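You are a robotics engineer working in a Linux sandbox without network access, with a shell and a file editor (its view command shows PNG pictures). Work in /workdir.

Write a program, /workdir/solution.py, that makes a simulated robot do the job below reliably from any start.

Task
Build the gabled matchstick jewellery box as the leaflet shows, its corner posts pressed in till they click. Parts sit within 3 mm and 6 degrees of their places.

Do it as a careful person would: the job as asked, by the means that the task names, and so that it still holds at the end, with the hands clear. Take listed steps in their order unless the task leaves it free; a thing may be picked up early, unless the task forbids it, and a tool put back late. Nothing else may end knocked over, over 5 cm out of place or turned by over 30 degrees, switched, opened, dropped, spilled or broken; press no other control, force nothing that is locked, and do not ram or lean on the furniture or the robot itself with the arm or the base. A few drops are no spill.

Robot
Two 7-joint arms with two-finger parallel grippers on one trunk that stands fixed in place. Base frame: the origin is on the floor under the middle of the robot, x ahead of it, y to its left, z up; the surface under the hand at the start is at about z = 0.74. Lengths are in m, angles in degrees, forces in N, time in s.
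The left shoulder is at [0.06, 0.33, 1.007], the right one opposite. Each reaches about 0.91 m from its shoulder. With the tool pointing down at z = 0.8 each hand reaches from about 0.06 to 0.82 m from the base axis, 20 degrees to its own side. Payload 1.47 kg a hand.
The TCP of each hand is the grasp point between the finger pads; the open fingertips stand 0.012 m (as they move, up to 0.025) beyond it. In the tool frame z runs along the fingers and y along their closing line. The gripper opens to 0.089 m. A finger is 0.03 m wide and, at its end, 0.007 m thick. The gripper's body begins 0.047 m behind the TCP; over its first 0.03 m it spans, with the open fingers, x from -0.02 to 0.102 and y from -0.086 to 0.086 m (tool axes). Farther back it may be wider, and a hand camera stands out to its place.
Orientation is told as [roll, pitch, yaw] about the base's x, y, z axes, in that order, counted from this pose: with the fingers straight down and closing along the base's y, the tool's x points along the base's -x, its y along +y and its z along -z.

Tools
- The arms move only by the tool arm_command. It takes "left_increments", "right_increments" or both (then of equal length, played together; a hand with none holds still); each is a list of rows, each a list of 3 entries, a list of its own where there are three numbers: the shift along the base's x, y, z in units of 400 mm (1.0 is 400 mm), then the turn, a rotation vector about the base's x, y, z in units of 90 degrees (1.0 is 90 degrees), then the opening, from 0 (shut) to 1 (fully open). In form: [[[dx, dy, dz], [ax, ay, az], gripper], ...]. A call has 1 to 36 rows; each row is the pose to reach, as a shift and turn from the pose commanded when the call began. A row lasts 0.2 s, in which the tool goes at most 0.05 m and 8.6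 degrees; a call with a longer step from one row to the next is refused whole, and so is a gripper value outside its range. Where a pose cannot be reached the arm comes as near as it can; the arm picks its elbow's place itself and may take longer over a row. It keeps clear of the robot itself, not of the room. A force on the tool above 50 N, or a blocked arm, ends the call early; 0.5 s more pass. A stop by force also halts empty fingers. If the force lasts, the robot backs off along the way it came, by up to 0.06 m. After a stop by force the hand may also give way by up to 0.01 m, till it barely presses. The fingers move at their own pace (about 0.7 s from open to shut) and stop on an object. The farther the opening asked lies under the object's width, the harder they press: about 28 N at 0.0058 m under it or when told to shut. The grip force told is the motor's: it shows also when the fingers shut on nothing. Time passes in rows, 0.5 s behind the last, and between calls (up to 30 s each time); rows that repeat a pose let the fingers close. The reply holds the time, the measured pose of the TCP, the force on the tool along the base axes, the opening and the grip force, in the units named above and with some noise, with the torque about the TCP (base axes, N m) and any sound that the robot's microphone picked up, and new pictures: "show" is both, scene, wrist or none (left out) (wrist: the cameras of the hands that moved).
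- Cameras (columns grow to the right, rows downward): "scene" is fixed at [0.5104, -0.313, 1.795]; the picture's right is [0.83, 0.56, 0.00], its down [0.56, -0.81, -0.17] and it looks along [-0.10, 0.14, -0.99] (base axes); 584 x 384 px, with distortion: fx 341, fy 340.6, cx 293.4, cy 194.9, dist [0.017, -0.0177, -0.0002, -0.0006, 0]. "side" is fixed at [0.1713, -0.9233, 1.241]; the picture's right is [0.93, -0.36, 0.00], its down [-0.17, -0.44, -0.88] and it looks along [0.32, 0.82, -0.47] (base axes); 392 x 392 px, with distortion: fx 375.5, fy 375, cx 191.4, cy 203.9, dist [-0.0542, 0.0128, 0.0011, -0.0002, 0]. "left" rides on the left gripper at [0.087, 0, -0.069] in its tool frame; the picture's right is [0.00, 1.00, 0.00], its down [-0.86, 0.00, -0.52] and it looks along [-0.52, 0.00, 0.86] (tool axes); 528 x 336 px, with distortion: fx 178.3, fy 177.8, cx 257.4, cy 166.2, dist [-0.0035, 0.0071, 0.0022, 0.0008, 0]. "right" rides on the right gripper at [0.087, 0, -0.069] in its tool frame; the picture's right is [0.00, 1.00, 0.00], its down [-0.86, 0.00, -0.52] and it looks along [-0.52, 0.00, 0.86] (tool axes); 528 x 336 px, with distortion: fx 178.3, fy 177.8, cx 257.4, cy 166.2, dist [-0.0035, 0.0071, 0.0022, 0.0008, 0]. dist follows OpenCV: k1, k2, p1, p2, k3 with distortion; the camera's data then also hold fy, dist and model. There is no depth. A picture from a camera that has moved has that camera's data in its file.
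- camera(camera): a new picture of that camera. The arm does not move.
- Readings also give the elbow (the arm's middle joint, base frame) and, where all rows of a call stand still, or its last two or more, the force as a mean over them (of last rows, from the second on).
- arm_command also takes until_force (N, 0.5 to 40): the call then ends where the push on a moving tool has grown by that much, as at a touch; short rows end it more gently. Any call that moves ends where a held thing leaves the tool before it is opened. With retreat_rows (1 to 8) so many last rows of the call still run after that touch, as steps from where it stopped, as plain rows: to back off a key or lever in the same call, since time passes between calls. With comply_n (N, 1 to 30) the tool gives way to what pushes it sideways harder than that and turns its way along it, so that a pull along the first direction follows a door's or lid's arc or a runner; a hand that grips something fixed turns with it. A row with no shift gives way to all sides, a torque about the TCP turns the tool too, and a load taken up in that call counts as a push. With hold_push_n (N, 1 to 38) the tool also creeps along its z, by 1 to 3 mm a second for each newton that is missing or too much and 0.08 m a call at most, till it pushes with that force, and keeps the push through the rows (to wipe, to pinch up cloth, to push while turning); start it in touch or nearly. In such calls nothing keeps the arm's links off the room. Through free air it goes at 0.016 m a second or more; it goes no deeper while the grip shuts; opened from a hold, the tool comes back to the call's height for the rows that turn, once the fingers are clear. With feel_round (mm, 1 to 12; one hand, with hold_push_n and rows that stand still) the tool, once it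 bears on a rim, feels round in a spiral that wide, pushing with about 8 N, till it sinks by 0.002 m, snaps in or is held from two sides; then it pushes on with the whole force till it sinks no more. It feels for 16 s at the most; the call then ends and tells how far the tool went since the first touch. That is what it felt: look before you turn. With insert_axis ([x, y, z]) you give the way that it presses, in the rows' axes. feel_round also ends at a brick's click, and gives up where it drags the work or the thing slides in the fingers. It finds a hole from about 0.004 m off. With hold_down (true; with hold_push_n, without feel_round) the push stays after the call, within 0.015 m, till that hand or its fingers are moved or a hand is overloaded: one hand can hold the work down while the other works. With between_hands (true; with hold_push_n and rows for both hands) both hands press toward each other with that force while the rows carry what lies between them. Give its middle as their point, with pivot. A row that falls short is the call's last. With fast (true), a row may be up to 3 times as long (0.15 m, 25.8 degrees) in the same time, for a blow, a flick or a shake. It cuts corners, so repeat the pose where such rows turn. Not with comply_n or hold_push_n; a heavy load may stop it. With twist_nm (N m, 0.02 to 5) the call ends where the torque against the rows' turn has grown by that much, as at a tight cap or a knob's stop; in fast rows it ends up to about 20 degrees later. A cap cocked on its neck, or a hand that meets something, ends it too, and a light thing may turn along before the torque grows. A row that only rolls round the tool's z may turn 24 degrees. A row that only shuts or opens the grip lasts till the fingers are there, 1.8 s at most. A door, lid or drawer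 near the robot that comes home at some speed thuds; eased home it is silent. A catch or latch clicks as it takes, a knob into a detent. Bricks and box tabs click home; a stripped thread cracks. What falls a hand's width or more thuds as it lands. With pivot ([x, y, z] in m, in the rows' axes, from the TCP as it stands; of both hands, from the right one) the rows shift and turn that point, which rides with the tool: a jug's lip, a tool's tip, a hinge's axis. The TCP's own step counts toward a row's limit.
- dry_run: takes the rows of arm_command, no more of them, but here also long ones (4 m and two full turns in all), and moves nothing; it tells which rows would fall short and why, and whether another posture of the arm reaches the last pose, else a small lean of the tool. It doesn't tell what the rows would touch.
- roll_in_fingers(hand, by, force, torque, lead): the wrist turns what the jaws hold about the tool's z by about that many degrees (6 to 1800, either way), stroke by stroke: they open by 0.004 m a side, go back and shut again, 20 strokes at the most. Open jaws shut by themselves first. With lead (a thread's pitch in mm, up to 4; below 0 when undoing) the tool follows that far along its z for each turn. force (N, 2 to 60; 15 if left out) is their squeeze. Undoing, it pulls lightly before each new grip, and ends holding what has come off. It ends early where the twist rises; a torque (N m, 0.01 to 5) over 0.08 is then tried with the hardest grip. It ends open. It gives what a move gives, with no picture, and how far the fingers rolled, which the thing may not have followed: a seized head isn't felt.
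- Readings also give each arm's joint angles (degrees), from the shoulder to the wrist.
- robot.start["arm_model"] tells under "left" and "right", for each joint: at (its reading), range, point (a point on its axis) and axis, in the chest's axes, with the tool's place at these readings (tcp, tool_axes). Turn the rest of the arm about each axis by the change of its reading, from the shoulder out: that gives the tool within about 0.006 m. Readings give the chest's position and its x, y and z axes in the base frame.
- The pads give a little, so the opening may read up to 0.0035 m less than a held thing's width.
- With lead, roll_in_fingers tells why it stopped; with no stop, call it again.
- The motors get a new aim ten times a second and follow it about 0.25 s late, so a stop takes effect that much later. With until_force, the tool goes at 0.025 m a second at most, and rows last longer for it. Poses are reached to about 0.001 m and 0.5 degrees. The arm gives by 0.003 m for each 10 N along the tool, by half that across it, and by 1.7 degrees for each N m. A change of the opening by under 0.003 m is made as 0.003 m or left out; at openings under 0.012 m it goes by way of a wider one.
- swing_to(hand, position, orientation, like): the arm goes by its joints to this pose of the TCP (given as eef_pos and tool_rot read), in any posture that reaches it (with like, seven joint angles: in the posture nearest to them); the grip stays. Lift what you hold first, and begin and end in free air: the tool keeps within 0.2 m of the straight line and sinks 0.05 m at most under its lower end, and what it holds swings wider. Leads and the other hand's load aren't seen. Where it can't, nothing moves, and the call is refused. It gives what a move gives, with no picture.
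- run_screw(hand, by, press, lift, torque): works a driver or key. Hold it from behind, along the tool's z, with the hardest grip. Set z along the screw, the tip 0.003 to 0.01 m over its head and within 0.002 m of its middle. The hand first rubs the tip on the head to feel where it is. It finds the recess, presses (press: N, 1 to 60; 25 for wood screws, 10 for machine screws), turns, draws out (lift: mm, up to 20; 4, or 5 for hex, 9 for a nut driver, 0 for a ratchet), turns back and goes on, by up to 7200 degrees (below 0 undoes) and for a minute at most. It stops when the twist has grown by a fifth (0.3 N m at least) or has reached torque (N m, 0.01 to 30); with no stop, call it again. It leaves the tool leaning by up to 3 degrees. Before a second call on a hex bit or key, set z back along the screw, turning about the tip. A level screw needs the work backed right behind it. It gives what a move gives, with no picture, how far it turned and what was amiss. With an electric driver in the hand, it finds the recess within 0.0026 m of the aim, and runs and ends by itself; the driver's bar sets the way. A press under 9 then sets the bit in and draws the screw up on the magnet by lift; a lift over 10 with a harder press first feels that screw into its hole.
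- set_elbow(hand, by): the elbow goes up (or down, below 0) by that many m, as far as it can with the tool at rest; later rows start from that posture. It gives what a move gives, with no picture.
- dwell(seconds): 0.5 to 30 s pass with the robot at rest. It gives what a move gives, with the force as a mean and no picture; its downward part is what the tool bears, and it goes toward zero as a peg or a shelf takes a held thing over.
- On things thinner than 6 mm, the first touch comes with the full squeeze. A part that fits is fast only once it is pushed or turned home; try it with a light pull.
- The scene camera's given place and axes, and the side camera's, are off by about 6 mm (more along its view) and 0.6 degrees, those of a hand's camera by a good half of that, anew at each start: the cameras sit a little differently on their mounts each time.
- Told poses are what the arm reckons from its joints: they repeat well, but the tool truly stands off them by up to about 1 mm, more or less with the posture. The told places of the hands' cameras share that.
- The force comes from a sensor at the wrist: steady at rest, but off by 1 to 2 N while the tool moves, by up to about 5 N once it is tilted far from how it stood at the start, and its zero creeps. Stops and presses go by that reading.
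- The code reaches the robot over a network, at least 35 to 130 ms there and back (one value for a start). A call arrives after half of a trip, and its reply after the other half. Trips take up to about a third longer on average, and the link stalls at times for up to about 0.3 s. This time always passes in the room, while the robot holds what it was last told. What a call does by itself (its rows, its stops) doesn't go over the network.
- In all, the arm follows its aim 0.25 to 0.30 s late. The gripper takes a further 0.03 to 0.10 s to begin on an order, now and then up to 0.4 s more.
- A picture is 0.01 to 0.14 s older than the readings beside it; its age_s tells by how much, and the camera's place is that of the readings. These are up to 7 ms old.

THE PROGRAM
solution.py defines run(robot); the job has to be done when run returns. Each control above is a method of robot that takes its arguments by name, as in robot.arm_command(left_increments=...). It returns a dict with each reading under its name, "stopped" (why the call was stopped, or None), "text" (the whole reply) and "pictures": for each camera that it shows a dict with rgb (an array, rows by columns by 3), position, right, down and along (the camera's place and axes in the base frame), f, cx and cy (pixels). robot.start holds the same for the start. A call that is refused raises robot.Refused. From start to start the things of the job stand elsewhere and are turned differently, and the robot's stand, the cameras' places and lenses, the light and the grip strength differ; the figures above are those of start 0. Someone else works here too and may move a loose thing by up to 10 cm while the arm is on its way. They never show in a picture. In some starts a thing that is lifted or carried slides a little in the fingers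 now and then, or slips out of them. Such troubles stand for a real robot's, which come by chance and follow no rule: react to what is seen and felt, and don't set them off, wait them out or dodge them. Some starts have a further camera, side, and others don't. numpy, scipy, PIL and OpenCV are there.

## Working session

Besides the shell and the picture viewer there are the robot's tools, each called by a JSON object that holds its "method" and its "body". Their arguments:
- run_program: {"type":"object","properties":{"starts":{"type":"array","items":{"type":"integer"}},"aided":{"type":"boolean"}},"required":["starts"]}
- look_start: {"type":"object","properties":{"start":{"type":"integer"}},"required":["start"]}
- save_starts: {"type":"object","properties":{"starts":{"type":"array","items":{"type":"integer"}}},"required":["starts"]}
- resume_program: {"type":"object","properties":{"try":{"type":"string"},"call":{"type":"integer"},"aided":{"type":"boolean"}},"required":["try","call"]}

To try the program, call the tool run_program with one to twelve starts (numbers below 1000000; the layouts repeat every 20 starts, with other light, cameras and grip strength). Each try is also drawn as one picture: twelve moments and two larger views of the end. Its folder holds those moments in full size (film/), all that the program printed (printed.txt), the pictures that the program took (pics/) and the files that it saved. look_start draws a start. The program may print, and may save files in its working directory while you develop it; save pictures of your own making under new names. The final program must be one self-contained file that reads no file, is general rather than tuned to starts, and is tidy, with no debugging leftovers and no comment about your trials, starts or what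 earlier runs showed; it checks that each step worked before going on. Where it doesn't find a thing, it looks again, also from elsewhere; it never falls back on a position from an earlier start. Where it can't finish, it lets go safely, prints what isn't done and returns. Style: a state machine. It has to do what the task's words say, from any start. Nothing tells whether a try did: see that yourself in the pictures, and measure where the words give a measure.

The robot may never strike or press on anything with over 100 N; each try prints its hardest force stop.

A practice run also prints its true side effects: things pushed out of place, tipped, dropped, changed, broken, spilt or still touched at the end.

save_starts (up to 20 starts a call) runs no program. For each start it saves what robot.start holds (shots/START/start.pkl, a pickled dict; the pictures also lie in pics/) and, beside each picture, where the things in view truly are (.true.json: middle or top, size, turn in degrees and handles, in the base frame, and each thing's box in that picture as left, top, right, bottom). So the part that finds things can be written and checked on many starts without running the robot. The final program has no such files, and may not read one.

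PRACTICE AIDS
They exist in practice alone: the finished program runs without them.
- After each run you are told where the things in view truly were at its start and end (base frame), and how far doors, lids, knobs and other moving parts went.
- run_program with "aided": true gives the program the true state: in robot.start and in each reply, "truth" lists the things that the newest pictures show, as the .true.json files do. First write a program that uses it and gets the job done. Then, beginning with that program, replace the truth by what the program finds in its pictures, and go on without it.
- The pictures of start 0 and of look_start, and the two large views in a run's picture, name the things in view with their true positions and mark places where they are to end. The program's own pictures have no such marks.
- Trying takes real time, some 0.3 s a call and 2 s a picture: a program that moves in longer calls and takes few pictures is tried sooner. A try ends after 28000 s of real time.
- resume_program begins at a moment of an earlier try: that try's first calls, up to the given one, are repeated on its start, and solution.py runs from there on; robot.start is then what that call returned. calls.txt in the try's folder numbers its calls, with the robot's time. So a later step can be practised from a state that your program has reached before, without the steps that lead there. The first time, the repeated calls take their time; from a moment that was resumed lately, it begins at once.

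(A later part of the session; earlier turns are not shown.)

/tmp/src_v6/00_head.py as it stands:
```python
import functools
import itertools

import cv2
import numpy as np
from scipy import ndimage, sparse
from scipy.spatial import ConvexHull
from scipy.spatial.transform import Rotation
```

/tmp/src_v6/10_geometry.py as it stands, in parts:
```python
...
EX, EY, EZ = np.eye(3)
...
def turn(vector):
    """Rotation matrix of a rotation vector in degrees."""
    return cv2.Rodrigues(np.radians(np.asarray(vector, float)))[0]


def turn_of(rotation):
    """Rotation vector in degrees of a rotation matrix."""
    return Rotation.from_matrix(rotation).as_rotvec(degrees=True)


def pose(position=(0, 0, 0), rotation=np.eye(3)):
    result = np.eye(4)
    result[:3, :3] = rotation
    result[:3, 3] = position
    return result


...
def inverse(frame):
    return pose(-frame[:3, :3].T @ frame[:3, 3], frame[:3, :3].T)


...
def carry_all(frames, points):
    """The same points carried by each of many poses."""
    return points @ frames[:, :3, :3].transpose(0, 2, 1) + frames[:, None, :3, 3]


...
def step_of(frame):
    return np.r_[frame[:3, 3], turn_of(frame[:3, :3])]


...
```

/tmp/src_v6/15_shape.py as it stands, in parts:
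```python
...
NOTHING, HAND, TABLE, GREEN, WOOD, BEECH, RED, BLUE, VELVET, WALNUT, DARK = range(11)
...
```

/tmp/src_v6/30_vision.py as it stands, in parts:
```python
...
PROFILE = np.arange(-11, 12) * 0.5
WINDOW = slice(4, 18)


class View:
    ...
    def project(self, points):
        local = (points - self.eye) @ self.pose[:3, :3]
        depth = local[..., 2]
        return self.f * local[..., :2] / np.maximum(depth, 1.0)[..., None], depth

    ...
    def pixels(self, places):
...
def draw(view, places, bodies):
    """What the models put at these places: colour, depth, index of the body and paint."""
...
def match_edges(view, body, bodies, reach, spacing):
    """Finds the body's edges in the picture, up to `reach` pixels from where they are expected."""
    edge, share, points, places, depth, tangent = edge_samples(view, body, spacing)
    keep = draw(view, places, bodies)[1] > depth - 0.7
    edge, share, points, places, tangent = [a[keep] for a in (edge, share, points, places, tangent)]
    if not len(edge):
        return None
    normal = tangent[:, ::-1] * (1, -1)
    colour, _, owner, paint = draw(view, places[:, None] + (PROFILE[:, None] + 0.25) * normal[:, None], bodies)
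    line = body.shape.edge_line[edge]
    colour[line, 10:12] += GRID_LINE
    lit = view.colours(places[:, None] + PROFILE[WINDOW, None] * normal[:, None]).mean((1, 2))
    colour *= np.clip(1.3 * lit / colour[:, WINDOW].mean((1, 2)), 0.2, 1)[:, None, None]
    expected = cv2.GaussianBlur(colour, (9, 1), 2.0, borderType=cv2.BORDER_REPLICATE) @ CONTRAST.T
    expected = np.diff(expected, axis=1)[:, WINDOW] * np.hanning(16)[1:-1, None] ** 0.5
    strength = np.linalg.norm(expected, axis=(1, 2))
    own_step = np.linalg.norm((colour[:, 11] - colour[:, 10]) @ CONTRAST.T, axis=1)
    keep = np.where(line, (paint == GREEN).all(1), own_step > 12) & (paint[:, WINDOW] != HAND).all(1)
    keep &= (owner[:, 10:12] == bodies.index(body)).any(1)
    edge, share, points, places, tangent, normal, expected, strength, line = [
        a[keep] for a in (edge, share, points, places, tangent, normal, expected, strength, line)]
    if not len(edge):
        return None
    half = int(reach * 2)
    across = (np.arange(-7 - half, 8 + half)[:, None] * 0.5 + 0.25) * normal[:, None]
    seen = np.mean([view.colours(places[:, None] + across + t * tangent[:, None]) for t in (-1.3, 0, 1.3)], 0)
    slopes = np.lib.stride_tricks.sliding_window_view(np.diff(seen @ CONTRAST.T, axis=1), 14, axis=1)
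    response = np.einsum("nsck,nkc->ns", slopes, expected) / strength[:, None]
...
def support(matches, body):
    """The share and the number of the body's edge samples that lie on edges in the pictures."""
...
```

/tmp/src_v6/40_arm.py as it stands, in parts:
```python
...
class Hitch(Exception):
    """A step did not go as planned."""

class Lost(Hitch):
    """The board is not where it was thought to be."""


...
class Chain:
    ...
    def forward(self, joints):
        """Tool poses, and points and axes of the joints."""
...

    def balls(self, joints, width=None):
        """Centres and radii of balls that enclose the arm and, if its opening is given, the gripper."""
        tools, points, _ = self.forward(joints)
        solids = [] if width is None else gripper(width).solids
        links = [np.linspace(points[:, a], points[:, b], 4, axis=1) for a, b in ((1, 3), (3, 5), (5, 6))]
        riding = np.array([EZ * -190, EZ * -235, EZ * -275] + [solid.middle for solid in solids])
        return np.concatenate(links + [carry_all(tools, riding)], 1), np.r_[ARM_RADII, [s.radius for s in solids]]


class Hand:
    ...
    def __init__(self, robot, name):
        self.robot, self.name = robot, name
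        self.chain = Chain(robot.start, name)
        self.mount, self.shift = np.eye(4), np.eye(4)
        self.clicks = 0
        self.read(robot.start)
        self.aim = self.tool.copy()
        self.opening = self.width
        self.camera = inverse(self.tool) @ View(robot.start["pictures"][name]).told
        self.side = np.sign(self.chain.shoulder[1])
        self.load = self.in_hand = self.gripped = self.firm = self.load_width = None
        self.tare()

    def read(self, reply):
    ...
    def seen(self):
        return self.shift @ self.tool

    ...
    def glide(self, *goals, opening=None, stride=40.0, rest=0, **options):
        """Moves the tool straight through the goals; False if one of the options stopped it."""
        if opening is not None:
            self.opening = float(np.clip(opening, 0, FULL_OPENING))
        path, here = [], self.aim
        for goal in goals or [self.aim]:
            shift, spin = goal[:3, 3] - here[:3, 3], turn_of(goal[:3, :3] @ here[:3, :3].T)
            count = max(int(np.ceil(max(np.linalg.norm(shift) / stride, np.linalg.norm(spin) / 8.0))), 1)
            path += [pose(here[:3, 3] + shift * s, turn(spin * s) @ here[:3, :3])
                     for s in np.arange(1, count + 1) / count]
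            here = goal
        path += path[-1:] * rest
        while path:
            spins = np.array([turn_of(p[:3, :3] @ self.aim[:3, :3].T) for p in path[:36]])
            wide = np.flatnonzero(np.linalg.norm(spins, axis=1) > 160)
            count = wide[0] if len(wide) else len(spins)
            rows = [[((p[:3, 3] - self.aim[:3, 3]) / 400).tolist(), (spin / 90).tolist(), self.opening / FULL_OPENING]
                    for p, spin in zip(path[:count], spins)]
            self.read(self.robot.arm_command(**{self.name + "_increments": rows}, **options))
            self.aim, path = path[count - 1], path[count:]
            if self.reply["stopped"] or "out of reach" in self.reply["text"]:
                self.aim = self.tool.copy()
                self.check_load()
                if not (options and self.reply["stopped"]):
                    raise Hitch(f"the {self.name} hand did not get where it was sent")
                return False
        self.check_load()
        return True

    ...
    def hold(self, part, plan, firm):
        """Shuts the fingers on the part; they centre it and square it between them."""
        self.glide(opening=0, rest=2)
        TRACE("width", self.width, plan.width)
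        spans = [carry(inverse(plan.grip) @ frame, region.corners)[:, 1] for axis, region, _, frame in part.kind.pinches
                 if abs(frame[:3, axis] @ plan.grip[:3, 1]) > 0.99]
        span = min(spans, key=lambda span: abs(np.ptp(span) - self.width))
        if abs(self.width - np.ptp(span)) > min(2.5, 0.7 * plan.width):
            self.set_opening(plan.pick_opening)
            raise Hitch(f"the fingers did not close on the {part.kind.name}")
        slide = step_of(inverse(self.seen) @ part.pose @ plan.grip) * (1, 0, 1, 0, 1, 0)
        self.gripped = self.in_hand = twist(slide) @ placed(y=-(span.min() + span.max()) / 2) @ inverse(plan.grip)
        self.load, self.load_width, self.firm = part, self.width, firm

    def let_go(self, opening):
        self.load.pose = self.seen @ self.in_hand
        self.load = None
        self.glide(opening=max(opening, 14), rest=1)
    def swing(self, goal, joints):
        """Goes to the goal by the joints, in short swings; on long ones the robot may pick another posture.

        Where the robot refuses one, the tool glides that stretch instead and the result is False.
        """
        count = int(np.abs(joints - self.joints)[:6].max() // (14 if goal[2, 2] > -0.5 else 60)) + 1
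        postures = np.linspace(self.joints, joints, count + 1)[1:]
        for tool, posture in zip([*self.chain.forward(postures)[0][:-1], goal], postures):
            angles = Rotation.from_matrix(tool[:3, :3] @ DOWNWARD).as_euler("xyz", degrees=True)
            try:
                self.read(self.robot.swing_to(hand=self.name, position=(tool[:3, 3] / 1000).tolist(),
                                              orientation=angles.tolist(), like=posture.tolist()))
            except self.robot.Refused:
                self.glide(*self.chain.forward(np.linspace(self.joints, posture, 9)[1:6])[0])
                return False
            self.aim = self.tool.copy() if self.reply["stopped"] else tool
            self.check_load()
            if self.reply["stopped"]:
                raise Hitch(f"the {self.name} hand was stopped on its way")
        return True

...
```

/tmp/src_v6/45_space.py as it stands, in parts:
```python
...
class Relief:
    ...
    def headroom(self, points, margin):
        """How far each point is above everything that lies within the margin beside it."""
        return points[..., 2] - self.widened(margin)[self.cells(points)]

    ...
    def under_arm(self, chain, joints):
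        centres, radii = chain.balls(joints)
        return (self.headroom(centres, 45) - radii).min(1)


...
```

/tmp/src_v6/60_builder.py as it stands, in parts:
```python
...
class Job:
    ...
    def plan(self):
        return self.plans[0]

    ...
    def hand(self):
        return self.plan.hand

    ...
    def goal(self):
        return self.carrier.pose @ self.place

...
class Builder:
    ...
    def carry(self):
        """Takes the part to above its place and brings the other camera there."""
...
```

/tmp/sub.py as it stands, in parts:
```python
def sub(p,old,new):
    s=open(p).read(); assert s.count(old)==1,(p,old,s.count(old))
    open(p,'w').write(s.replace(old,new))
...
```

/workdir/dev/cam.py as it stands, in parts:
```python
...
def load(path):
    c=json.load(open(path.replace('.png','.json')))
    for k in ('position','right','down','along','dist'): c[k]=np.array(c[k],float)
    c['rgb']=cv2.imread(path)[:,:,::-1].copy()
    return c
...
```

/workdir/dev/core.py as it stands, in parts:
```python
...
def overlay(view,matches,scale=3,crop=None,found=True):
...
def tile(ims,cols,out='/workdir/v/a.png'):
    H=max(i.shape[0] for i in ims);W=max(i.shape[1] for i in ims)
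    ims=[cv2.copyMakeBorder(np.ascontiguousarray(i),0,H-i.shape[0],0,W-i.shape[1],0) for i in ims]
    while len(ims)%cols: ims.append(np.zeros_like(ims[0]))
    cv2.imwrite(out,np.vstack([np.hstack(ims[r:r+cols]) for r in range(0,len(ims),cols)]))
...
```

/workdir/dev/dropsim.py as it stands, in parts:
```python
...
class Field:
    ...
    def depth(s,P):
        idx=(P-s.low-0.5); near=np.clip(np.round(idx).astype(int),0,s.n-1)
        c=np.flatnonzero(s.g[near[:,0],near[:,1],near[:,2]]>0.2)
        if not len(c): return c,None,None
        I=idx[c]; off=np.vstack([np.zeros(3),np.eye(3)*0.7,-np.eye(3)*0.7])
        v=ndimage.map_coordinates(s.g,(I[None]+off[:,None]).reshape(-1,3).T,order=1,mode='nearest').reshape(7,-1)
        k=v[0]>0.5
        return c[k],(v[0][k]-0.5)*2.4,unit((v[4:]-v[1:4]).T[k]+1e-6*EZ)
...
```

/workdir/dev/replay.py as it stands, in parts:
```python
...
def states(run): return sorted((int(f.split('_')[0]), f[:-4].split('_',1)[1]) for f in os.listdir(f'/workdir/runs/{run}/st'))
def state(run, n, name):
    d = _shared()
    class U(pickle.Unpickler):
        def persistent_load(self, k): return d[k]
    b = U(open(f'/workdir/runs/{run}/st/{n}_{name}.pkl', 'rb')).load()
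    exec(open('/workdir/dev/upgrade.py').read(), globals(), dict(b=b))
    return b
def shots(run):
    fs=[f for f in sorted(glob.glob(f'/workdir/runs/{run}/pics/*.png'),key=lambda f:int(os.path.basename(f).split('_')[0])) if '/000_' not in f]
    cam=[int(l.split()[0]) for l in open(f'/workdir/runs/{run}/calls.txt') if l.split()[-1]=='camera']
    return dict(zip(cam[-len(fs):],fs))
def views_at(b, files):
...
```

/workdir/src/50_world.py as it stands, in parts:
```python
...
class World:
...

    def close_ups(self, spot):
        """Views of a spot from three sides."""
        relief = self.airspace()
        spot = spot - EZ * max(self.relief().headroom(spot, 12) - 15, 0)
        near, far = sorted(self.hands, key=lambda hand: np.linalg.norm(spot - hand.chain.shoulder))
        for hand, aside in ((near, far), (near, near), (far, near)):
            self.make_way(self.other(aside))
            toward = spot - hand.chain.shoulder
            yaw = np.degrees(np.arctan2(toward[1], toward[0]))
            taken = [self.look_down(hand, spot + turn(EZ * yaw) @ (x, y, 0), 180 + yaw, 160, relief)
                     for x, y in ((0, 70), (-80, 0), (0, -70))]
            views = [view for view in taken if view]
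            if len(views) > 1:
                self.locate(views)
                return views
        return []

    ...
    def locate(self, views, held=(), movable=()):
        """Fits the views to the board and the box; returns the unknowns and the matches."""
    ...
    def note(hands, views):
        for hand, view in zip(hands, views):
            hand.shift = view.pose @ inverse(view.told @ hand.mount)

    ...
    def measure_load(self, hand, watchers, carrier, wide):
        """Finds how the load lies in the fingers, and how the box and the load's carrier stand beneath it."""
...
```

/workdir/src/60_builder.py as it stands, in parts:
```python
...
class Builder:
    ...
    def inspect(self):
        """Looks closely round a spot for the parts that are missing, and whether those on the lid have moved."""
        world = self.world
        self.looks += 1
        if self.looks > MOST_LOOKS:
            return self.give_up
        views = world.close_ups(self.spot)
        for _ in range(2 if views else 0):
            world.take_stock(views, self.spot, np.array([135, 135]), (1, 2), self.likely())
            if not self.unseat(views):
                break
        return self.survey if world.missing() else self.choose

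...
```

```bash
cd /workdir && sed -n '188,232p' runs/028_start104/log.txt | cut -c1-170; echo ...; sed -n '340,378p' runs/028_start104/log.txt | cut -c1-200
```

```text
    width 5.1000000000000005 5.0
#492 1405s carry 
#508 1472s align watchers 2
    slid [-0.    0.   14.24  0.    0.    0.  ] 0.7054108216432866 False (np.float64(10.5), np.float64(0.3229166666666667)) 273.85
    measure share 0.88 n 301 slide [0.7 0.6 0.9 0.4 1.1 0.1] off [ 0.43 -2.62 74.42] [-0.83 -0.25  0.15]  034_measure.jpg
    carrier (np.float64(0.9079601990049752), 730)
    measure share 0.88 n 311 slide [0.5 0.7 0.8 0.6 1.2 0.1] off [ 0.2  -0.08 77.  ] [-0.15 -0.39  0.2 ]  035_measure.jpg
    carrier (np.float64(0.9304347826086956), 749)
#522 1500s insert 
    insert h 73.51 F [-0.1  0.   0. ] M [ 0.   -0.03  0.  ] lat [-0.1  -0.17]
    insert h 73.01 F [-0.5  1.1  3.1] M [-0.1   0.02 -0.04] lat [ 0.4 -0.4]
#525 1507s align watchers 2
    slid [ 0.4   0.54  0.63 -0.25  1.25  0.22] 0.812015503875969 True (np.float64(280.65), np.float64(0.6847195357833655)) 363.35
    measure share 0.88 n 315 slide [-0.1 -0.1  0.2  0.6  0.1 -0. ] off [ 0.1  -0.56 79.03] [-0.23  0.39 -0.41]  036_measure.jpg
    carrier (np.float64(0.940149625935162), 754)
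#530 1566s insert 
    insert h 73.83 F [-0.2  0.6  0.1] M [-0.08 -0.03  0.  ] lat [ 0.37 -0.18]
    insert h 72.93 F [-0.6  2.   2.8] M [-0.19  0.02 -0.04] lat [1.07 0.03]
#533 1573s align watchers 2
    measure share 0.85 n 305 slide [-0.2 -0.1  0.5  0.7 -0.1 -0.1] off [ 0.19  0.08 79.18] [-0.13 -0.18  0.13]  037_measure.jpg
    carrier (np.float64(0.9407407407407408), 762)
#540 1587s insert 
    insert h 73.27 F [-0.3  0.3 -0.1] M [-0.04 -0.03  0.01] lat [1.08 0.12]
    insert h 72.98 F [-1.1  1.5  2.7] M [-0.13  0.01 -0.04] lat [1.44 0.13]
#543 1594s align watchers 2
    measure share 0.87 n 313 slide [-0.2 -0.1  0.4  0.6  0.  -0.1] off [ 0.7  -0.5  78.82] [-0.23 -0.16  0.12]  038_measure.jpg
    carrier (np.float64(0.9301745635910225), 746)
#550 1609s insert 
    insert h 73.43 F [ 0.6  0.2 -0.3] M [-0.07 -0.08 -0.04] lat [-0.81  0.89]
    insert h 72.03 F [ 0.8 -0.3  0.6] M [ 0.04 -0.04 -0.04] lat [-1.01  0.69]
    insert h 68.13 F [ 0.2 -0.3 -0.1] M [ 0.05 -0.02 -0.04] lat [-0.88  0.6 ]
    insert h 5.03 F [-0.3  1.1  2.7] M [-0.14  0.02 -0.02] lat [-0.59  0.25]
#554 1634s release 
#557 1641s verify 
    verify long wall share 0.75 col 0.00 off [-1.13 -0.45  3.68] [0.6  1.43 0.06] shift [ 0.1  -1.88 -0.67]  039_verify.jpg
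    HITCH the long wall does not sit in its place
#560 1645s recover 
#563 1649s inspect 
#588 1719s choose 
#588 1719s choose 
#588 1731s approach end wall left cost 0.2 lean 0/0 w 5 open 21/21 at [533. 400. 788.] to [570.  -4. 767.]
    pick end wall share 0.49 col 0.95 off [0.23 0.37 0.  ] [ 0.   -0.    0.25] shift [-0.57  1.09 -0.47]  040_pick.jpg
#593 1760s grasp 
    width 5.1000000000000005 5.0
#596 1770s carry 
...
#822 2414s release 
#825 2421s verify 
    verify gable share 0.90 col 0.00 off [-0.18  0.03 -0.29] [0.09 0.33 0.05] shift [ 1.38 -0.44 -0.64]  060_verify.jpg
#828 2426s choose 
#828 2427s approach gable left cost 0.4 lean 0/0 w 9 open 25/25 at [432. 351. 778.] to [569. 148. 847.]
    pick gable share 0.62 col 0.75 off [-0.2   0.24  0.  ] [-0.   -0.   -0.19] shift [-0.97  1.04 -0.64]  061_pick.jpg
#836 2442s grasp 
      #838 arm_command stopped in row 1 (left hand): the force on the tool passed its limit a ['stops so far: 1, the hardest at 50 N']
    HITCH the left hand did not get where it was sent
#838 2448s recover 
      #839 dwell  ['stops so far: 1, the hardest at 50 N']
      #840 dwell  ['stops so far: 1, the hardest at 50 N']
      #841 arm_command  ['stops so far: 1, the hardest at 50 N']
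#841 2460s inspect 
      #842 arm_command  ['stops so far: 1, the hardest at 50 N']
      #843 swing_to  ['stops so far: 1, the hardest at 50 N']
      #844 swing_to  ['stops so far: 1, the hardest at 50 N']
      #845 dwell  ['stops so far: 1, the hardest at 50 N']
      #847 swing_to  ['stops so far: 1, the hardest at 50 N']
      #848 swing_to  ['stops so far: 1, the hardest at 50 N']
      #849 dwell  ['stops so far: 1, the hardest at 50 N']
      #851 swing_to  ['stops so far: 1, the hardest at 50 N']
      #852 dwell  ['stops so far: 1, the hardest at 50 N']
#853 2528s choose 
#853 2534s approach gable left cost 3.4 lean 21/87 w 9 open 25/27 at [368. 339. 774.] to [569. 148. 847.] RELAY
      #854 arm_command  ['stops so far: 1, the hardest at 50 N']
      #855 swing_to  ['stops so far: 1, the hardest at 50 N']
      #856 swing_to  ['stops so far: 1, the hardest at 50 N']
      #857 dwell  ['stops so far: 1, the hardest at 50 N']
    pick gable share 0.76 col 0.00 off [ 0.6   0.11 -0.01] [-0.87 -0.25  0.19] shift [-0.08 -0.64 -0.65]  062_pick.jpg
#858 2579s grasp 
      #859 arm_command  ['stops so far: 1, the hardest at 50 N']
      #860 arm_command  ['stops so far: 1, the hardest at 50 N']
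    width 0.0 9.4
      #861 arm_command  ['stops so far: 1, the hardest at 50 N']
    HITCH the fingers did not close on the gable
#861 2585s recover 
      #862 dwell  ['stops so far: 1, the hardest at 50 N']
      #863 dwell  ['stops so far: 1, the hardest at 50 N']
```

```bash
cd /workdir && sed -n '378,416p' runs/028_start104/log.txt | grep -v "stops so far" | cut -c1-200; cat dev/show.py | head -20; python3 dev/show.py 028_start104 836 846 849 852 2>&1 | tail -3; grep -n "^83[5-9] \|^84[0-1] " runs/028_start104/calls.txt
```

```text
#864 2589s inspect 
#876 2623s choose 
#876 2623s approach gable right cost 0.4 lean 9/10 w 9 open 25/25 at [402. 279. 788.] to [569. 148. 847.]
    pick gable share 0.79 col 0.78 off [ 1.29  0.21 -0.  ] [ 0.    0.   -0.13] shift [0.56 1.59 0.32]  063_pick.jpg
#883 2649s grasp 
    width 9.299999999999999 9.4
#886 2660s carry 
#895 2677s align watchers 2
    slid [-0.93  0.    5.51  0.    0.    0.  ] 0.7257617728531855 False (np.float64(104.39999999999999), np.float64(0.5013262599469496)) 205.45
# show.py RUN CALL [CALL...]: the pictures taken up to these calls, with the believed loose parts drawn in
exec(open('/workdir/dev/replay.py').read())
run=sys.argv[1]; sh=shots(run); ims=[]
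for a in sys.argv[2:]:
    k=max(k for k in sh if k<=int(a)); print(k,sh[k])
    ims.append(cv2.resize(cv2.imread(sh[k]),None,fx=float(os.environ.get('S',1.5)),fy=float(os.environ.get('S',1.5)),interpolation=cv2.INTER_CUBIC))
tile(ims,2)
846 /workdir/runs/028_start104/pics/905_left.png
846 /workdir/runs/028_start104/pics/905_left.png
850 /workdir/runs/028_start104/pics/909_left.png
835:835 1353.1 s dwell
836:836 1353.2 s camera
837:837 1357.0 s arm_command
838:838 1358.0 s arm_command
839:839 1359.1 s dwell
840:840 1360.3 s dwell
841:841 1362.6 s arm_command
```

View /workdir/v/a.png

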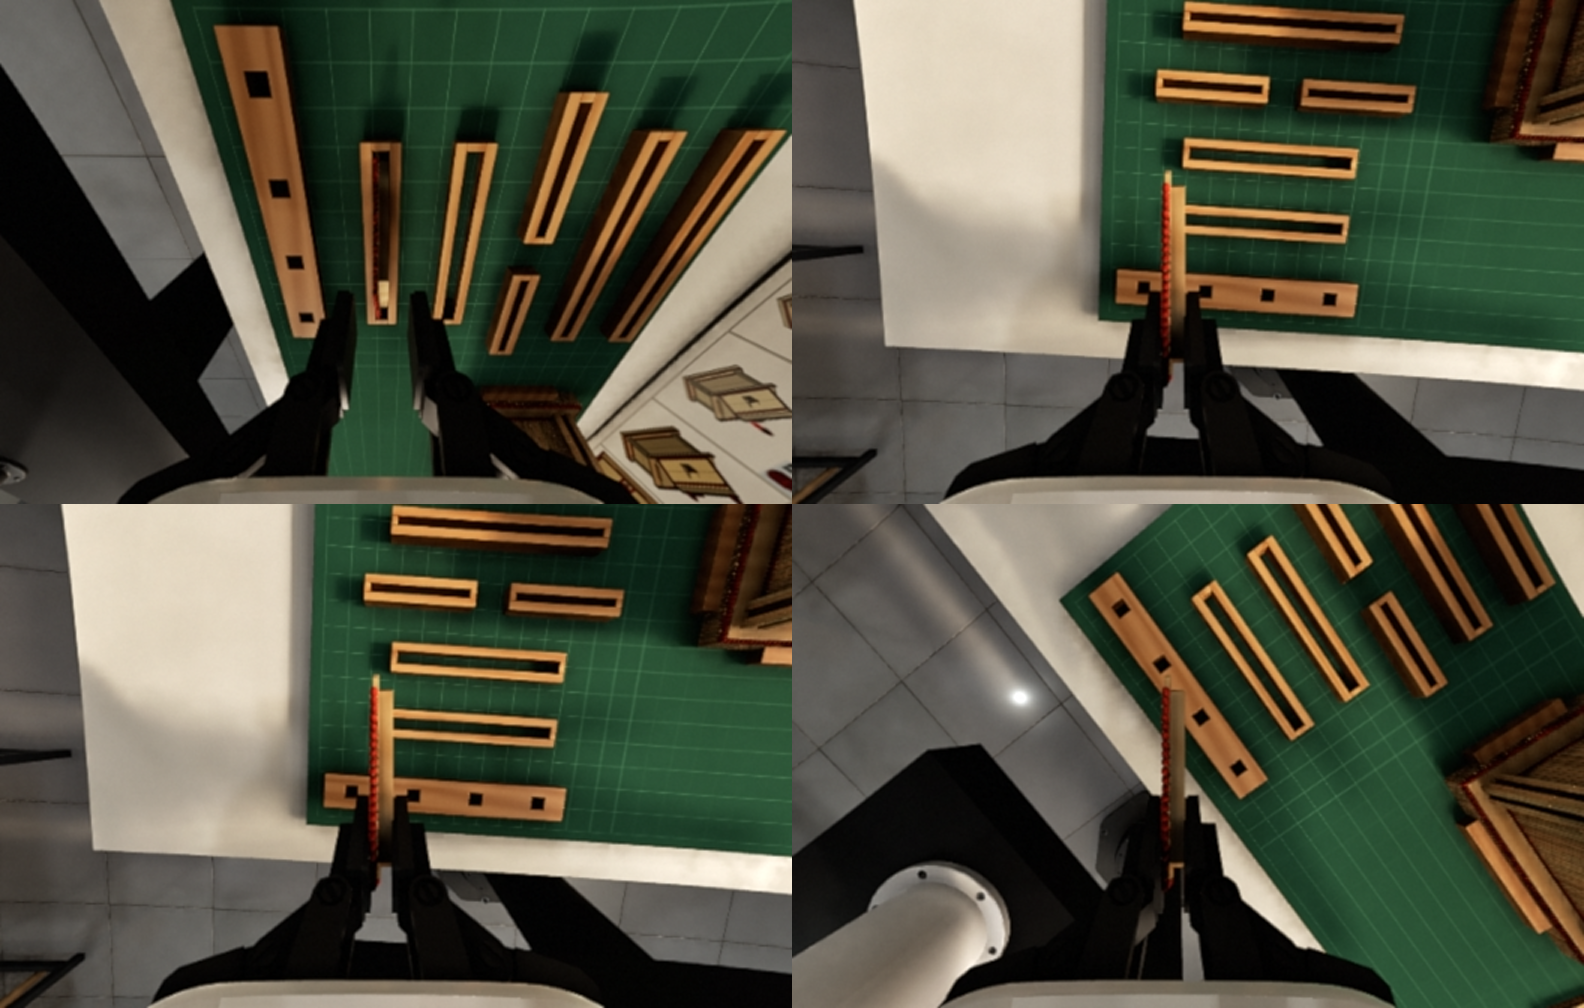

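```bash
cd /workdir && sed -n '640,1160p' runs/028_start104/log.txt | grep -v "stops so far" | sed -e 's/np.float64//g' | cut -c1-150 | awk 'NR<=60 || (NR>118 && NR<175)'
```

```text
#1077 3172s align watchers 2
    measure share 0.74 n 486 slide [ 0.3  0.7 -0.4  0.  -0.6  0.1] off [ 0.54  0.46 26.84] [-0.78 -0.33 -0.03]  079_measure.jpg
    carrier ((0.8924205378973105), 730)
    measure share 0.70 n 428 slide [ 0.   1.   0.2 -0.1 -0.7 -0. ] off [-0.    0.08  8.3 ] [ 0.06 -0.34  0.08]  080_measure.jpg
    carrier ((0.8964285714285715), 753)
#1086 3191s insert 
    insert h 3.69 F [-0.5  0.  -0.1] M [ 0.   -0.07  0.  ] lat [0.15 0.03]
    insert h 1.69 F [-0.4  0.3 -0.2] M [-0.04 -0.05  0.  ] lat [ 0.16 -0.17]
    insert h 0.20 F [-0.5  0.6  2.7] M [-0.25  0.02 -0.03] lat [ 0.03 -0.3 ]
#1089 3201s release 
#1092 3209s verify 
    verify ridge share 0.75 col 0.00 off [-0.2  -0.45  0.38] [-0.56 -0.57  0.01] shift [-0.55  0.79  0.16]  081_verify.jpg
#1095 3213s choose 
#1095 3213s inspect 
#1118 3266s choose 
#1118 3266s inspect 
#1131 3294s choose 
#1131 3299s approach finial right cost 1.6 lean 5/1 w 16 open 32/32 at [ 437. -333.  762.] to [567.  16. 913.]
    pick finial share 0.85 col 0.96 off [-1.66  0.02  0.09] [-1.03 -2.02 -0.18] shift [ 1.22 -0.1   0.33]  082_pick.jpg
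#1137 3315s grasp 
    width 15.9 15.6
#1140 3323s carry 
#1154 3352s align watchers 2
    measure share 0.52 n 22 slide [-0.4  0.7 -0.7 -0.   0.  -0. ] off [-0.64 -0.43 26.14] [-0.15  0.15 -0.02]  083_measure.jpg
    carrier ((0.7772988505747126), 541)
    measure share 0.82 n 33 slide [ 0.1  0.7 -1.2 -0.  -0.2 -0. ] off [ 0.46 -0.48 13.64] [-0.2   0.35 -0.09]  084_measure.jpg
    carrier ((0.7964071856287425), 532)
#1168 3380s insert 
    insert h 7.94 F [-0.5 -0.1  0.1] M [ 0.   -0.05 -0.01] lat [0.46 0.07]
    insert h 6.14 F [-0.2 -0.2  0. ] M [ 0.01 -0.02  0.  ] lat [0.26 0.17]
    insert h 2.94 F [-0.2 -0.1  0.1] M [ 0.01 -0.02  0.  ] lat [ 0.55 -0.13]
    insert h -0.46 F [-0.1 -0.2  0. ] M [0.01 0.   0.  ] lat [0.54 0.27]
    insert h -0.96 F [-0.7 -0.6  2.6] M [ 0.02 -0.01  0.  ] lat [0.79 0.5 ]
#1173 3400s release 
#1177 3414s verify 
    verify finial share 0.69 col 0.00 off [ 1.37  0.   -0.16] [1.15 4.22 0.06] shift [0.77 1.03 0.02]  085_verify.jpg
#1180 3418s choose 
#1180 3419s approach finial left cost 6.1 lean 47/40 w 16 open 32/32 at [ 309. -284.  747.] to [568. 132. 912.]
#1183 3430s choose 
#1183 3431s approach finial left cost 6.1 lean 47/40 w 16 open 32/32 at [ 309. -284.  747.] to [568. 132. 912.]
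#1183 3433s choose 
#1183 3434s approach finial left cost 6.3 lean 47/40 w 16 open 32/32 at [ 309. -284.  747.] to [568. 132. 912.]
#1183 3437s choose 
#1183 3438s approach finial left cost 6.3 lean 47/40 w 16 open 32/32 at [ 309. -284.  747.] to [568. 132. 912.]
#1183 3441s choose 
#1183 3443s approach finial left cost 6.0 lean 7/80 w 16 open 32/32 at [ 309. -284.  747.] to [568. 132. 912.]
    pick finial share 1.00 col 0.96 off [ 0.01  0.21 -0.04] [0.2  0.75 1.88] shift [-2.3  -1.04 -1.53]  086_pick.jpg
#1193 3469s grasp 
    width 14.7 15.6
#1196 3477s carry 
#1208 3510s align watchers 2
    measure share 0.88 n 23 slide [ 0.7  0.4 -1.2 -0.  -0.3  0. ] off [-0.53  0.69 35.24] [ 0.38 -0.12 -0.15]  087_measure.jpg
    carrier ((0.6253869969040248), 202)
    measure share 1.00 n 24 slide [ 0.1  1.1 -0.6 -0.1  0.4  0.1] off [-1.14  0.09 11.98] [-0.77  0.14 -0.17]  088_measure.jpg
    carrier ((0.7811447811447811), 232)
#1219 3537s insert 
    insert h 9.23 F [-0.1  0.   0.6] M [-0.04  0.03 -0.01] lat [0.03 0.23]
    insert h 8.47 F [-0.5  0.6  3.8] M [-0.09  0.1  -0.01] lat [0.03 0.21]
#1222 3551s align watchers 2
    measure share 0.87 n 20 slide [ 0.1  1.1 -0.6 -0.1  0.4  0.1] off [ 0.01  0.04 13.78] [-0.33  0.35 -0.22]  089_measure.jpg
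    carrier ((0.888030888030888), 460)
#1323 3862s insert 
    insert h 9.49 F [-0.4  0.1  2.8] M [-0.01  0.03 -0.02] lat [1.17 0.08]
#1325 3873s carry 
#1336 3906s align watchers 2
    measure share 0.94 n 17 slide [-0.6  1.3 -0.1 -0.1  0.5  0.1] off [ 0.51 -0.27 14.14] [-0.09 -0.15 -0.  ]  101_measure.jpg
    carrier ((0.8180451127819549), 544)
#1340 3917s insert 
    insert h 8.78 F [-0.1 -0.1  2. ] M [-0.01  0.03 -0.03] lat [-1.18 -0.18]
#1342 3926s align watchers 2
    measure share 0.82 n 14 slide [-0.4  1.   0.3 -0.   0.3  0.1] off [-1.04  0.03 14.6 ] [ 0.08 -0.33  0.1 ]  102_measure.jpg
    carrier ((0.8988269794721407), 613)
#1346 3936s insert 
    insert h 8.76 F [ 0.  -0.7  1. ] M [-0.04  0.04 -0.02] lat [-0.32  1.55]
    insert h 8.40 F [-0.8  0.3  4.4] M [-0.03  0.07 -0.02] lat [0.15 1.56]
#1349 3954s align watchers 2
    measure share 0.86 n 18 slide [-0.6  1.  -0.  -0.1 -0.4  0. ] off [-0.26  1.88 14.54] [ 0.65 -0.22 -0.01]  103_measure.jpg
    carrier ((0.8363095238095238), 562)
    measure share 1.00 n 19 slide [ 0.2  1.1 -0.1 -0.1 -1.1  0. ] off [-0.13 -1.86 12.66] [ 0.75 -0.29 -0.09]  104_measure.jpg
    carrier ((0.8721109399075501), 566)
#1362 3982s insert 
    insert h 10.24 F [-0.1  0.8  3.8] M [-0.04  0.04 -0.04] lat [ 0.29 -0.99]
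    HITCH the finial did not go in
#1364 3990s recover 
#1367 3994s carry 
#1378 4025s align watchers 2
    measure share 0.94 n 30 slide [ 0.4  0.6  0.1 -0.  -2.3  0. ] off [-2.73 -1.58 19.66] [ 0.07 -1.27 -0.  ]  105_measure.jpg
    carrier ((0.7662771285475793), 459)
    measure share 1.00 n 31 slide [ 0.4  0.7  0.3 -0.  -2.2  0. ] off [-0.06  0.08 14.47] [-0.09  0.14 -0.14]  106_measure.jpg
    carrier ((0.7531305903398927), 421)
#1387 4039s insert 
    insert h 10.17 F [ 0.1 -0.1 -0.4] M [0.01 0.02 0.  ] lat [-0.05  0.06]
    insert h 8.17 F [ 0.1 -0.1 -0.5] M [0.01 0.01 0.  ] lat [-0.25  0.07]
    insert h 4.87 F [ 0.2 -0.2 -0.2] M [0.04 0.03 0.  ] lat [-0.04  0.08]
    insert h 2.37 F [ 0.1  0.3 -0.2] M [-0.04  0.01  0.  ] lat [-0.14  0.09]
    insert h -0.63 F [ 0.1 -0.6  1.3] M [ 0.02 -0.02  0.  ] lat [-0.2  -0.34]
#1392 4049s release 
#1394 4052s inspect 
#1411 4079s choose 
#1411 4081s approach finial left cost 5.2 lean 60/30 w 16 open 32/32 at [ 309. -283.  748.] to [569. 131. 912.]
#1413 4092s choose 
#1413 4094s approach finial left cost 5.2 lean 60/30 w 16 open 32/32 at [ 309. -283.  748.] to [569. 131. 912.]
#1413 4096s choose 
#1413 4098s approach finial left cost 5.7 lean 20/70 w 16 open 32/32 at [ 309. -283.  748.] to [569. 131. 912.]
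    pick finial share 0.81 col 0.95 off [ 0.62 -0.02 -0.02] [ 0.08  0.62 -0.1 ] shift [-0.03  0.2  -0.88]  107_pick.jpg
#1419 4113s grasp 
    width 14.7 15.6
#1422 4121s carry 
#1442 4167s align watchers 2
    measure share 0.35 n 8 slide [-0.5  0.4 -1.2 -0.  -0.4 -0. ] off [-2.2  -0.46 39.26] [-0.58 -0.17  0.38]  108_measure.jpg
    carrier ((0.6466512702078522), 280)
    measure share 0.27 n 6 slide [-0.5  0.3 -1.  -0.  -0.3 -0. ] off [ 0.04  1.15 11.3 ] [-0.04  0.62  0.57]  109_measure.jpg
    carrier ((0.6953125), 267)
#1458 4238s insert 
    insert h 9.34 F [-0.4  0.8  2.5] M [-0.08 -0.01  0.03] lat [0.1  0.62]
#1460 4246s align watchers 2
```

```bash
cd /workdir && python3 - <<'E'
import cv2,numpy as np
ims=[]
for n in ('088','101','109','110'):
    a=cv2.imread(f'runs/028_start104/{n}_measure.jpg')
    row=[cv2.resize(a[150:350,x+200:x+400],None,fx=2,fy=2,interpolation=cv2.INTER_CUBIC) for x in range(0,a.shape[1],600)]
    ims.append(np.hstack(row))
cv2.imwrite('v/a.png',np.vstack([np.hstack(ims[:2]),np.hstack(ims[2:])]))
E
sed -n '1130,1200p' runs/028_start104/log.txt | grep -v "stops so far\|carrier" | sed -e 's/np.float64//g' | cut -c1-150
```

```text
    insert h 9.34 F [-0.4  0.8  2.5] M [-0.08 -0.01  0.03] lat [0.1  0.62]
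#1460 4246s align watchers 2
    measure share 0.36 n 8 slide [-0.5  0.  -0.6 -0.  -0.4 -0. ] off [-0.01 -1.28 14.87] [-0.16  0.08 -0.26]  110_measure.jpg
#1464 4284s insert 
    insert h 7.33 F [ 0.  -0.3  0.5] M [0.09 0.   0.01] lat [-0.3   0.17]
    insert h 5.63 F [ 0.2 -0.4  0.4] M [ 0.09  0.02 -0.02] lat [-0.2   0.26]
    insert h 2.93 F [-0.1 -0.3  0.1] M [0.03 0.   0.02] lat [-0.1   0.26]
    insert h 1.07 F [-0.6 -0.3  3. ] M [0.01 0.   0.03] lat [-0.1   0.04]
#1468 4298s release 
#1471 4307s verify 
    verify finial share 0.61 col 0.00 off [ 0.53 -0.18  0.22] [-0.01  2.53  0.07] shift [-1.17 -1.09 -2.65]  111_verify.jpg
#1474 4311s choose 
#1474 4311s check 
#1474 4311s inspect 
#1496 4342s choose 
#1496 4342s finish 
END #1498 4349s left []
```

View /workdir/v/a.png

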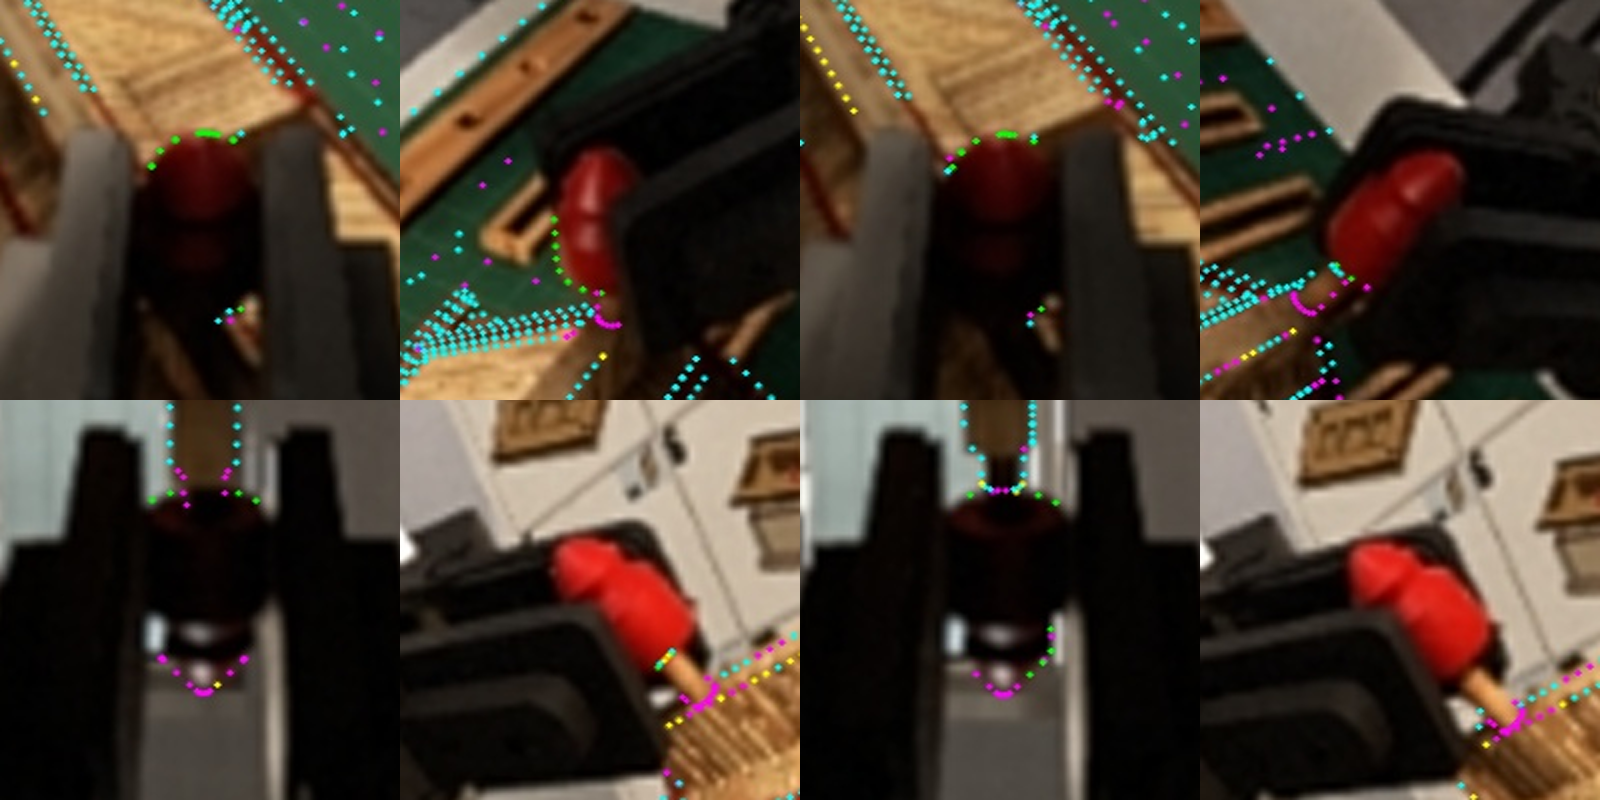

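```bash
cd /workdir && cat > /tmp/e2.py <<'E'
exec(open('/tmp/sub.py').read())
sub('src/00_head.py','import functools\n','import contextlib\nimport functools\n')
p='src/40_arm.py'
sub(p,'''class Lost(Hitch):''','''class Balked(Hitch):
    """An arm did not get where it was sent."""


class Lost(Hitch):''')
sub(p,'''raise Hitch(f"the {self.name} hand did not get where it was sent")''','''raise Balked(f"the {self.name} hand did not get where it was sent")''')
sub(p,'''                self.glide(*self.chain.forward(np.linspace(self.joints, posture, 9)[1:6])[0])
''','''                with contextlib.suppress(Balked):
                    self.glide(*self.chain.forward(np.linspace(self.joints, posture, 9)[1:6])[0])
''')
sub(p,'''        self.glide(opening=0, rest=2)
        TRACE''','''        slide = step_of(inverse(self.seen) @ part.pose @ plan.grip) * (1, 0, 1, 0, 1, 0)
        try:
            self.glide(opening=0, rest=2)
        except Balked:
            firm = False
            self.glide(rest=3)
        TRACE''')
sub(p,'''        slide = step_of(inverse(self.seen) @ part.pose @ plan.grip) * (1, 0, 1, 0, 1, 0)
        self.gripped''','''        self.gripped''')
sub(p,'''    def balls(self, joints, width=None):''','''    def off_pedestals(self, joints):
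        """The gap between the gripper and the pedestals on which the arms stand."""
        points = carry_all(self.forward(joints)[0], np.array([(0, 0, 0), (0, 0, -100), (45, 0, -85), (0, 0, -190)]))
        offsets = np.dstack([points[..., 0], np.abs(points[..., 1]), points[..., 2]]) - np.abs(self.shoulder)
        offsets[..., 2] = np.maximum(offsets[..., 2] - 60, 0)
        return np.linalg.norm(offsets, axis=-1).min(1) - 145

    def balls(self, joints, width=None):''')
p='src/45_space.py'
sub(p,'''        return (self.headroom(centres, 45) - radii).min(1)''','''        return np.minimum((self.headroom(centres, 45) - radii).min(1), chain.off_pedestals(joints))''')
p='src/50_world.py'
sub(p,'def close_ups(self, spot):','def close_ups(self, spot, swerve):')
sub(p,'''spot + turn(EZ * yaw) @ (x, y, 0), 180 + yaw, 160, relief)''','''spot + turn(EZ * (yaw + swerve)) @ (x, y, 0), 180 + yaw, 160, relief)''')
sub('src/60_builder.py','world.close_ups(self.spot)','world.close_ups(self.spot, (-25, 0, 25)[self.looks % 3])')
p='src/30_vision.py'
sub(p,'''    edge, share, points, places, tangent = [a[keep] for a in (edge, share, points, places, tangent)]
''','''    edge, share, points, places, depth, tangent = [a[keep] for a in (edge, share, points, places, depth, tangent)]
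''')
sub(p,'''    colour, _, owner, paint = draw(''','''    colour, depths, owner, paint = draw(''')
sub(p,'''    keep = np.where(line, (paint == GREEN).all(1), own_step > 12) & (paint[:, WINDOW] != HAND).all(1)
    keep &= (owner[:, 10:12] == bodies.index(body)).any(1)
''','''    keep = np.where(line, (paint == GREEN).all(1), own_step > 12) & (owner[:, 10:12] == bodies.index(body)).any(1)
    keep &= ((paint != HAND) | (depths > depth[:, None] + BEHIND))[:, WINDOW].all(1)
''')
sub(p,'WINDOW = slice(4, 18)\n','WINDOW = slice(4, 18)\nBEHIND = 4\n')
E
python3 /tmp/e2.py && cat > dev/remeasure.py <<'E'
exec(open('/workdir/dev/replay.py').read())
def remeasure(run,n,wide=False):
    b=state(run,n,'align'); job=b.job; w=b.world; sh=shots(run)
    files=[sh[k] for k in sorted(sh) if k>n][:len(job.watchers)]
    out={}
    def look(hands,movable=()):
        hs,views=views_at(b,files)
        job.hand.load.pose=job.hand.seen@job.hand.in_hand
        u,m=w.locate(views,[job.part],movable); w.note(hs,views); return views,u,m
    w.look=look
    global TRACE
    def TRACE(tag,*a):
        if tag=='measure': out.update(views=a[0],ms=a[2],slide=a[3])
        if tag=='slid': out['slid']=a[0]
    w.measure_load(job.hand,job.watchers,job.carrier,wide)
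    p=job.part
    foot=carry(p.pose,np.array([0,0,p.kind.low[2]]))-carry(job.goal,np.array([0,0,p.kind.low[2]]))
    txt='%s %.2f n %3d'%((p.kind.name[:6],)+support(out['ms'],p))+' foot %s rot %s'%(foot.round(1),turn_of(p.pose[:3,:3]@job.goal[:3,:3].T).round(1))+(' slid %s'%out['slid'].round(0) if 'slid' in out else '')
    return b,out,txt
E
cat > /tmp/t.py <<'E'
exec(open('/workdir/dev/remeasure.py').read())
run='028_start104'
ns=[n for n,s in states(run) if s=='align']
ims=[]
for n in [n for n in ns if n in (1154,1208,1222,1336,1342,1378,1442,1460)]+ns[:8:2]:
    for BEHIND in (1e9,4):
        b,out,txt=remeasure(run,n)
        print(n,BEHIND==4,txt)
    if n in (1222,1336,1442,1460):
        v=out['views'][-1]; c=v.pixels(v.project(b.job.part.middle)[0]).astype(int)
        ims.append(overlay(v,[m for m in out['ms'] if m['body'] is b.job.part or m['body'] is b.job.carrier],7,(c[0]-30,c[1]-30,c[0]+30,c[1]+30)))
tile(ims,4)
E
python3 /tmp/t.py
```

```text
1154 False finial 0.56 n  23 foot [-0.6 -0.4 26.2] rot [-0.4  0.2  0. ]
1154 True finial 0.45 n  23 foot [-0.6 -0.4 26.2] rot [-0.4  0.2  0. ]
1208 False finial 0.85 n  23 foot [-0.6  0.8 35.2] rot [ 0.4 -0.2 -0.3]
1208 True finial 0.86 n  43 foot [-1.1  0.1 33.6] rot [ 1.1 -0.6 -0.3]
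1222 False finial 0.88 n  22 foot [-0.1 -0.1 13.9] rot [-0.5  0.4 -0.3]
1222 True finial 0.89 n  39 foot [ 0.1 -0.4 12.8] rot [ 1.  -0.4 -0.3]
1336 False finial 0.94 n  17 foot [ 0.7 -0.3 14.2] rot [ 0.  -0.3 -0.1]
1336 True finial 0.93 n  37 foot [ 1.5  0.  13.8] rot [ 1.9 -1.4 -0.1]
1342 False finial 0.94 n  16 foot [-0.9 -0.1 14.6] rot [ 0.1 -0.4 -0.1]
1342 True finial 0.90 n  36 foot [-0.6  0.1 14.3] rot [ 1.  -0.9 -0.1]
1378 False finial 0.94 n  32 foot [-2.8 -1.6 19.9] rot [ 0.1 -1.2  0. ]
1378 True finial 0.89 n  33 foot [-3.  -1.6 20.1] rot [ 0.1 -1.   0. ]
1442 False finial 0.30 n   7 foot [-2.3  0.1 39. ] rot [-0.6 -0.2  0.5]
1442 True finial 0.52 n  22 foot [-0.9 -0.6 37.7] rot [-1.2 -0.2  0.5]
1460 False finial 0.43 n   9 foot [ 0.  -0.9 14.6] rot [-0.3  0.1 -0.1]
1460 True finial 0.68 n  34 foot [ 0.3 -2.  14.5] rot [-0.2  0.1 -0.1]
76 False post 0.65 n 140 foot [ 0.5  1.5 23.9] rot [ 0.7  0.2 -0.1]
76 True post 0.66 n 142 foot [ 0.5  1.5 23.9] rot [ 0.7  0.2 -0.1]
190 False post 0.64 n 115 foot [-0.2  1.3 23.4] rot [ 0.1 -0.1 -0.5]
190 True post 0.64 n 115 foot [-0.2  1.3 23.4] rot [ 0.1 -0.1 -0.5]
299 False dish 0.82 n 269 foot [-0.  -0.4 91.1] rot [ 5.9  0.  -0.1] slid [ 2.  1.  7.  0. -5.  0.]
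299 True dish 0.83 n 275 foot [-0.  -0.5 91.2] rot [ 5.9 -0.  -0.1] slid [ 2.  1.  7.  0. -5.  0.]
405 False cushio 0.34 n  47 foot [-0.   0.3 37. ] rot [-0.1 -0.3 -0. ]
405 True cushio 0.35 n  55 foot [-0.   0.3 37. ] rot [-0.1 -0.3 -0.1]
```

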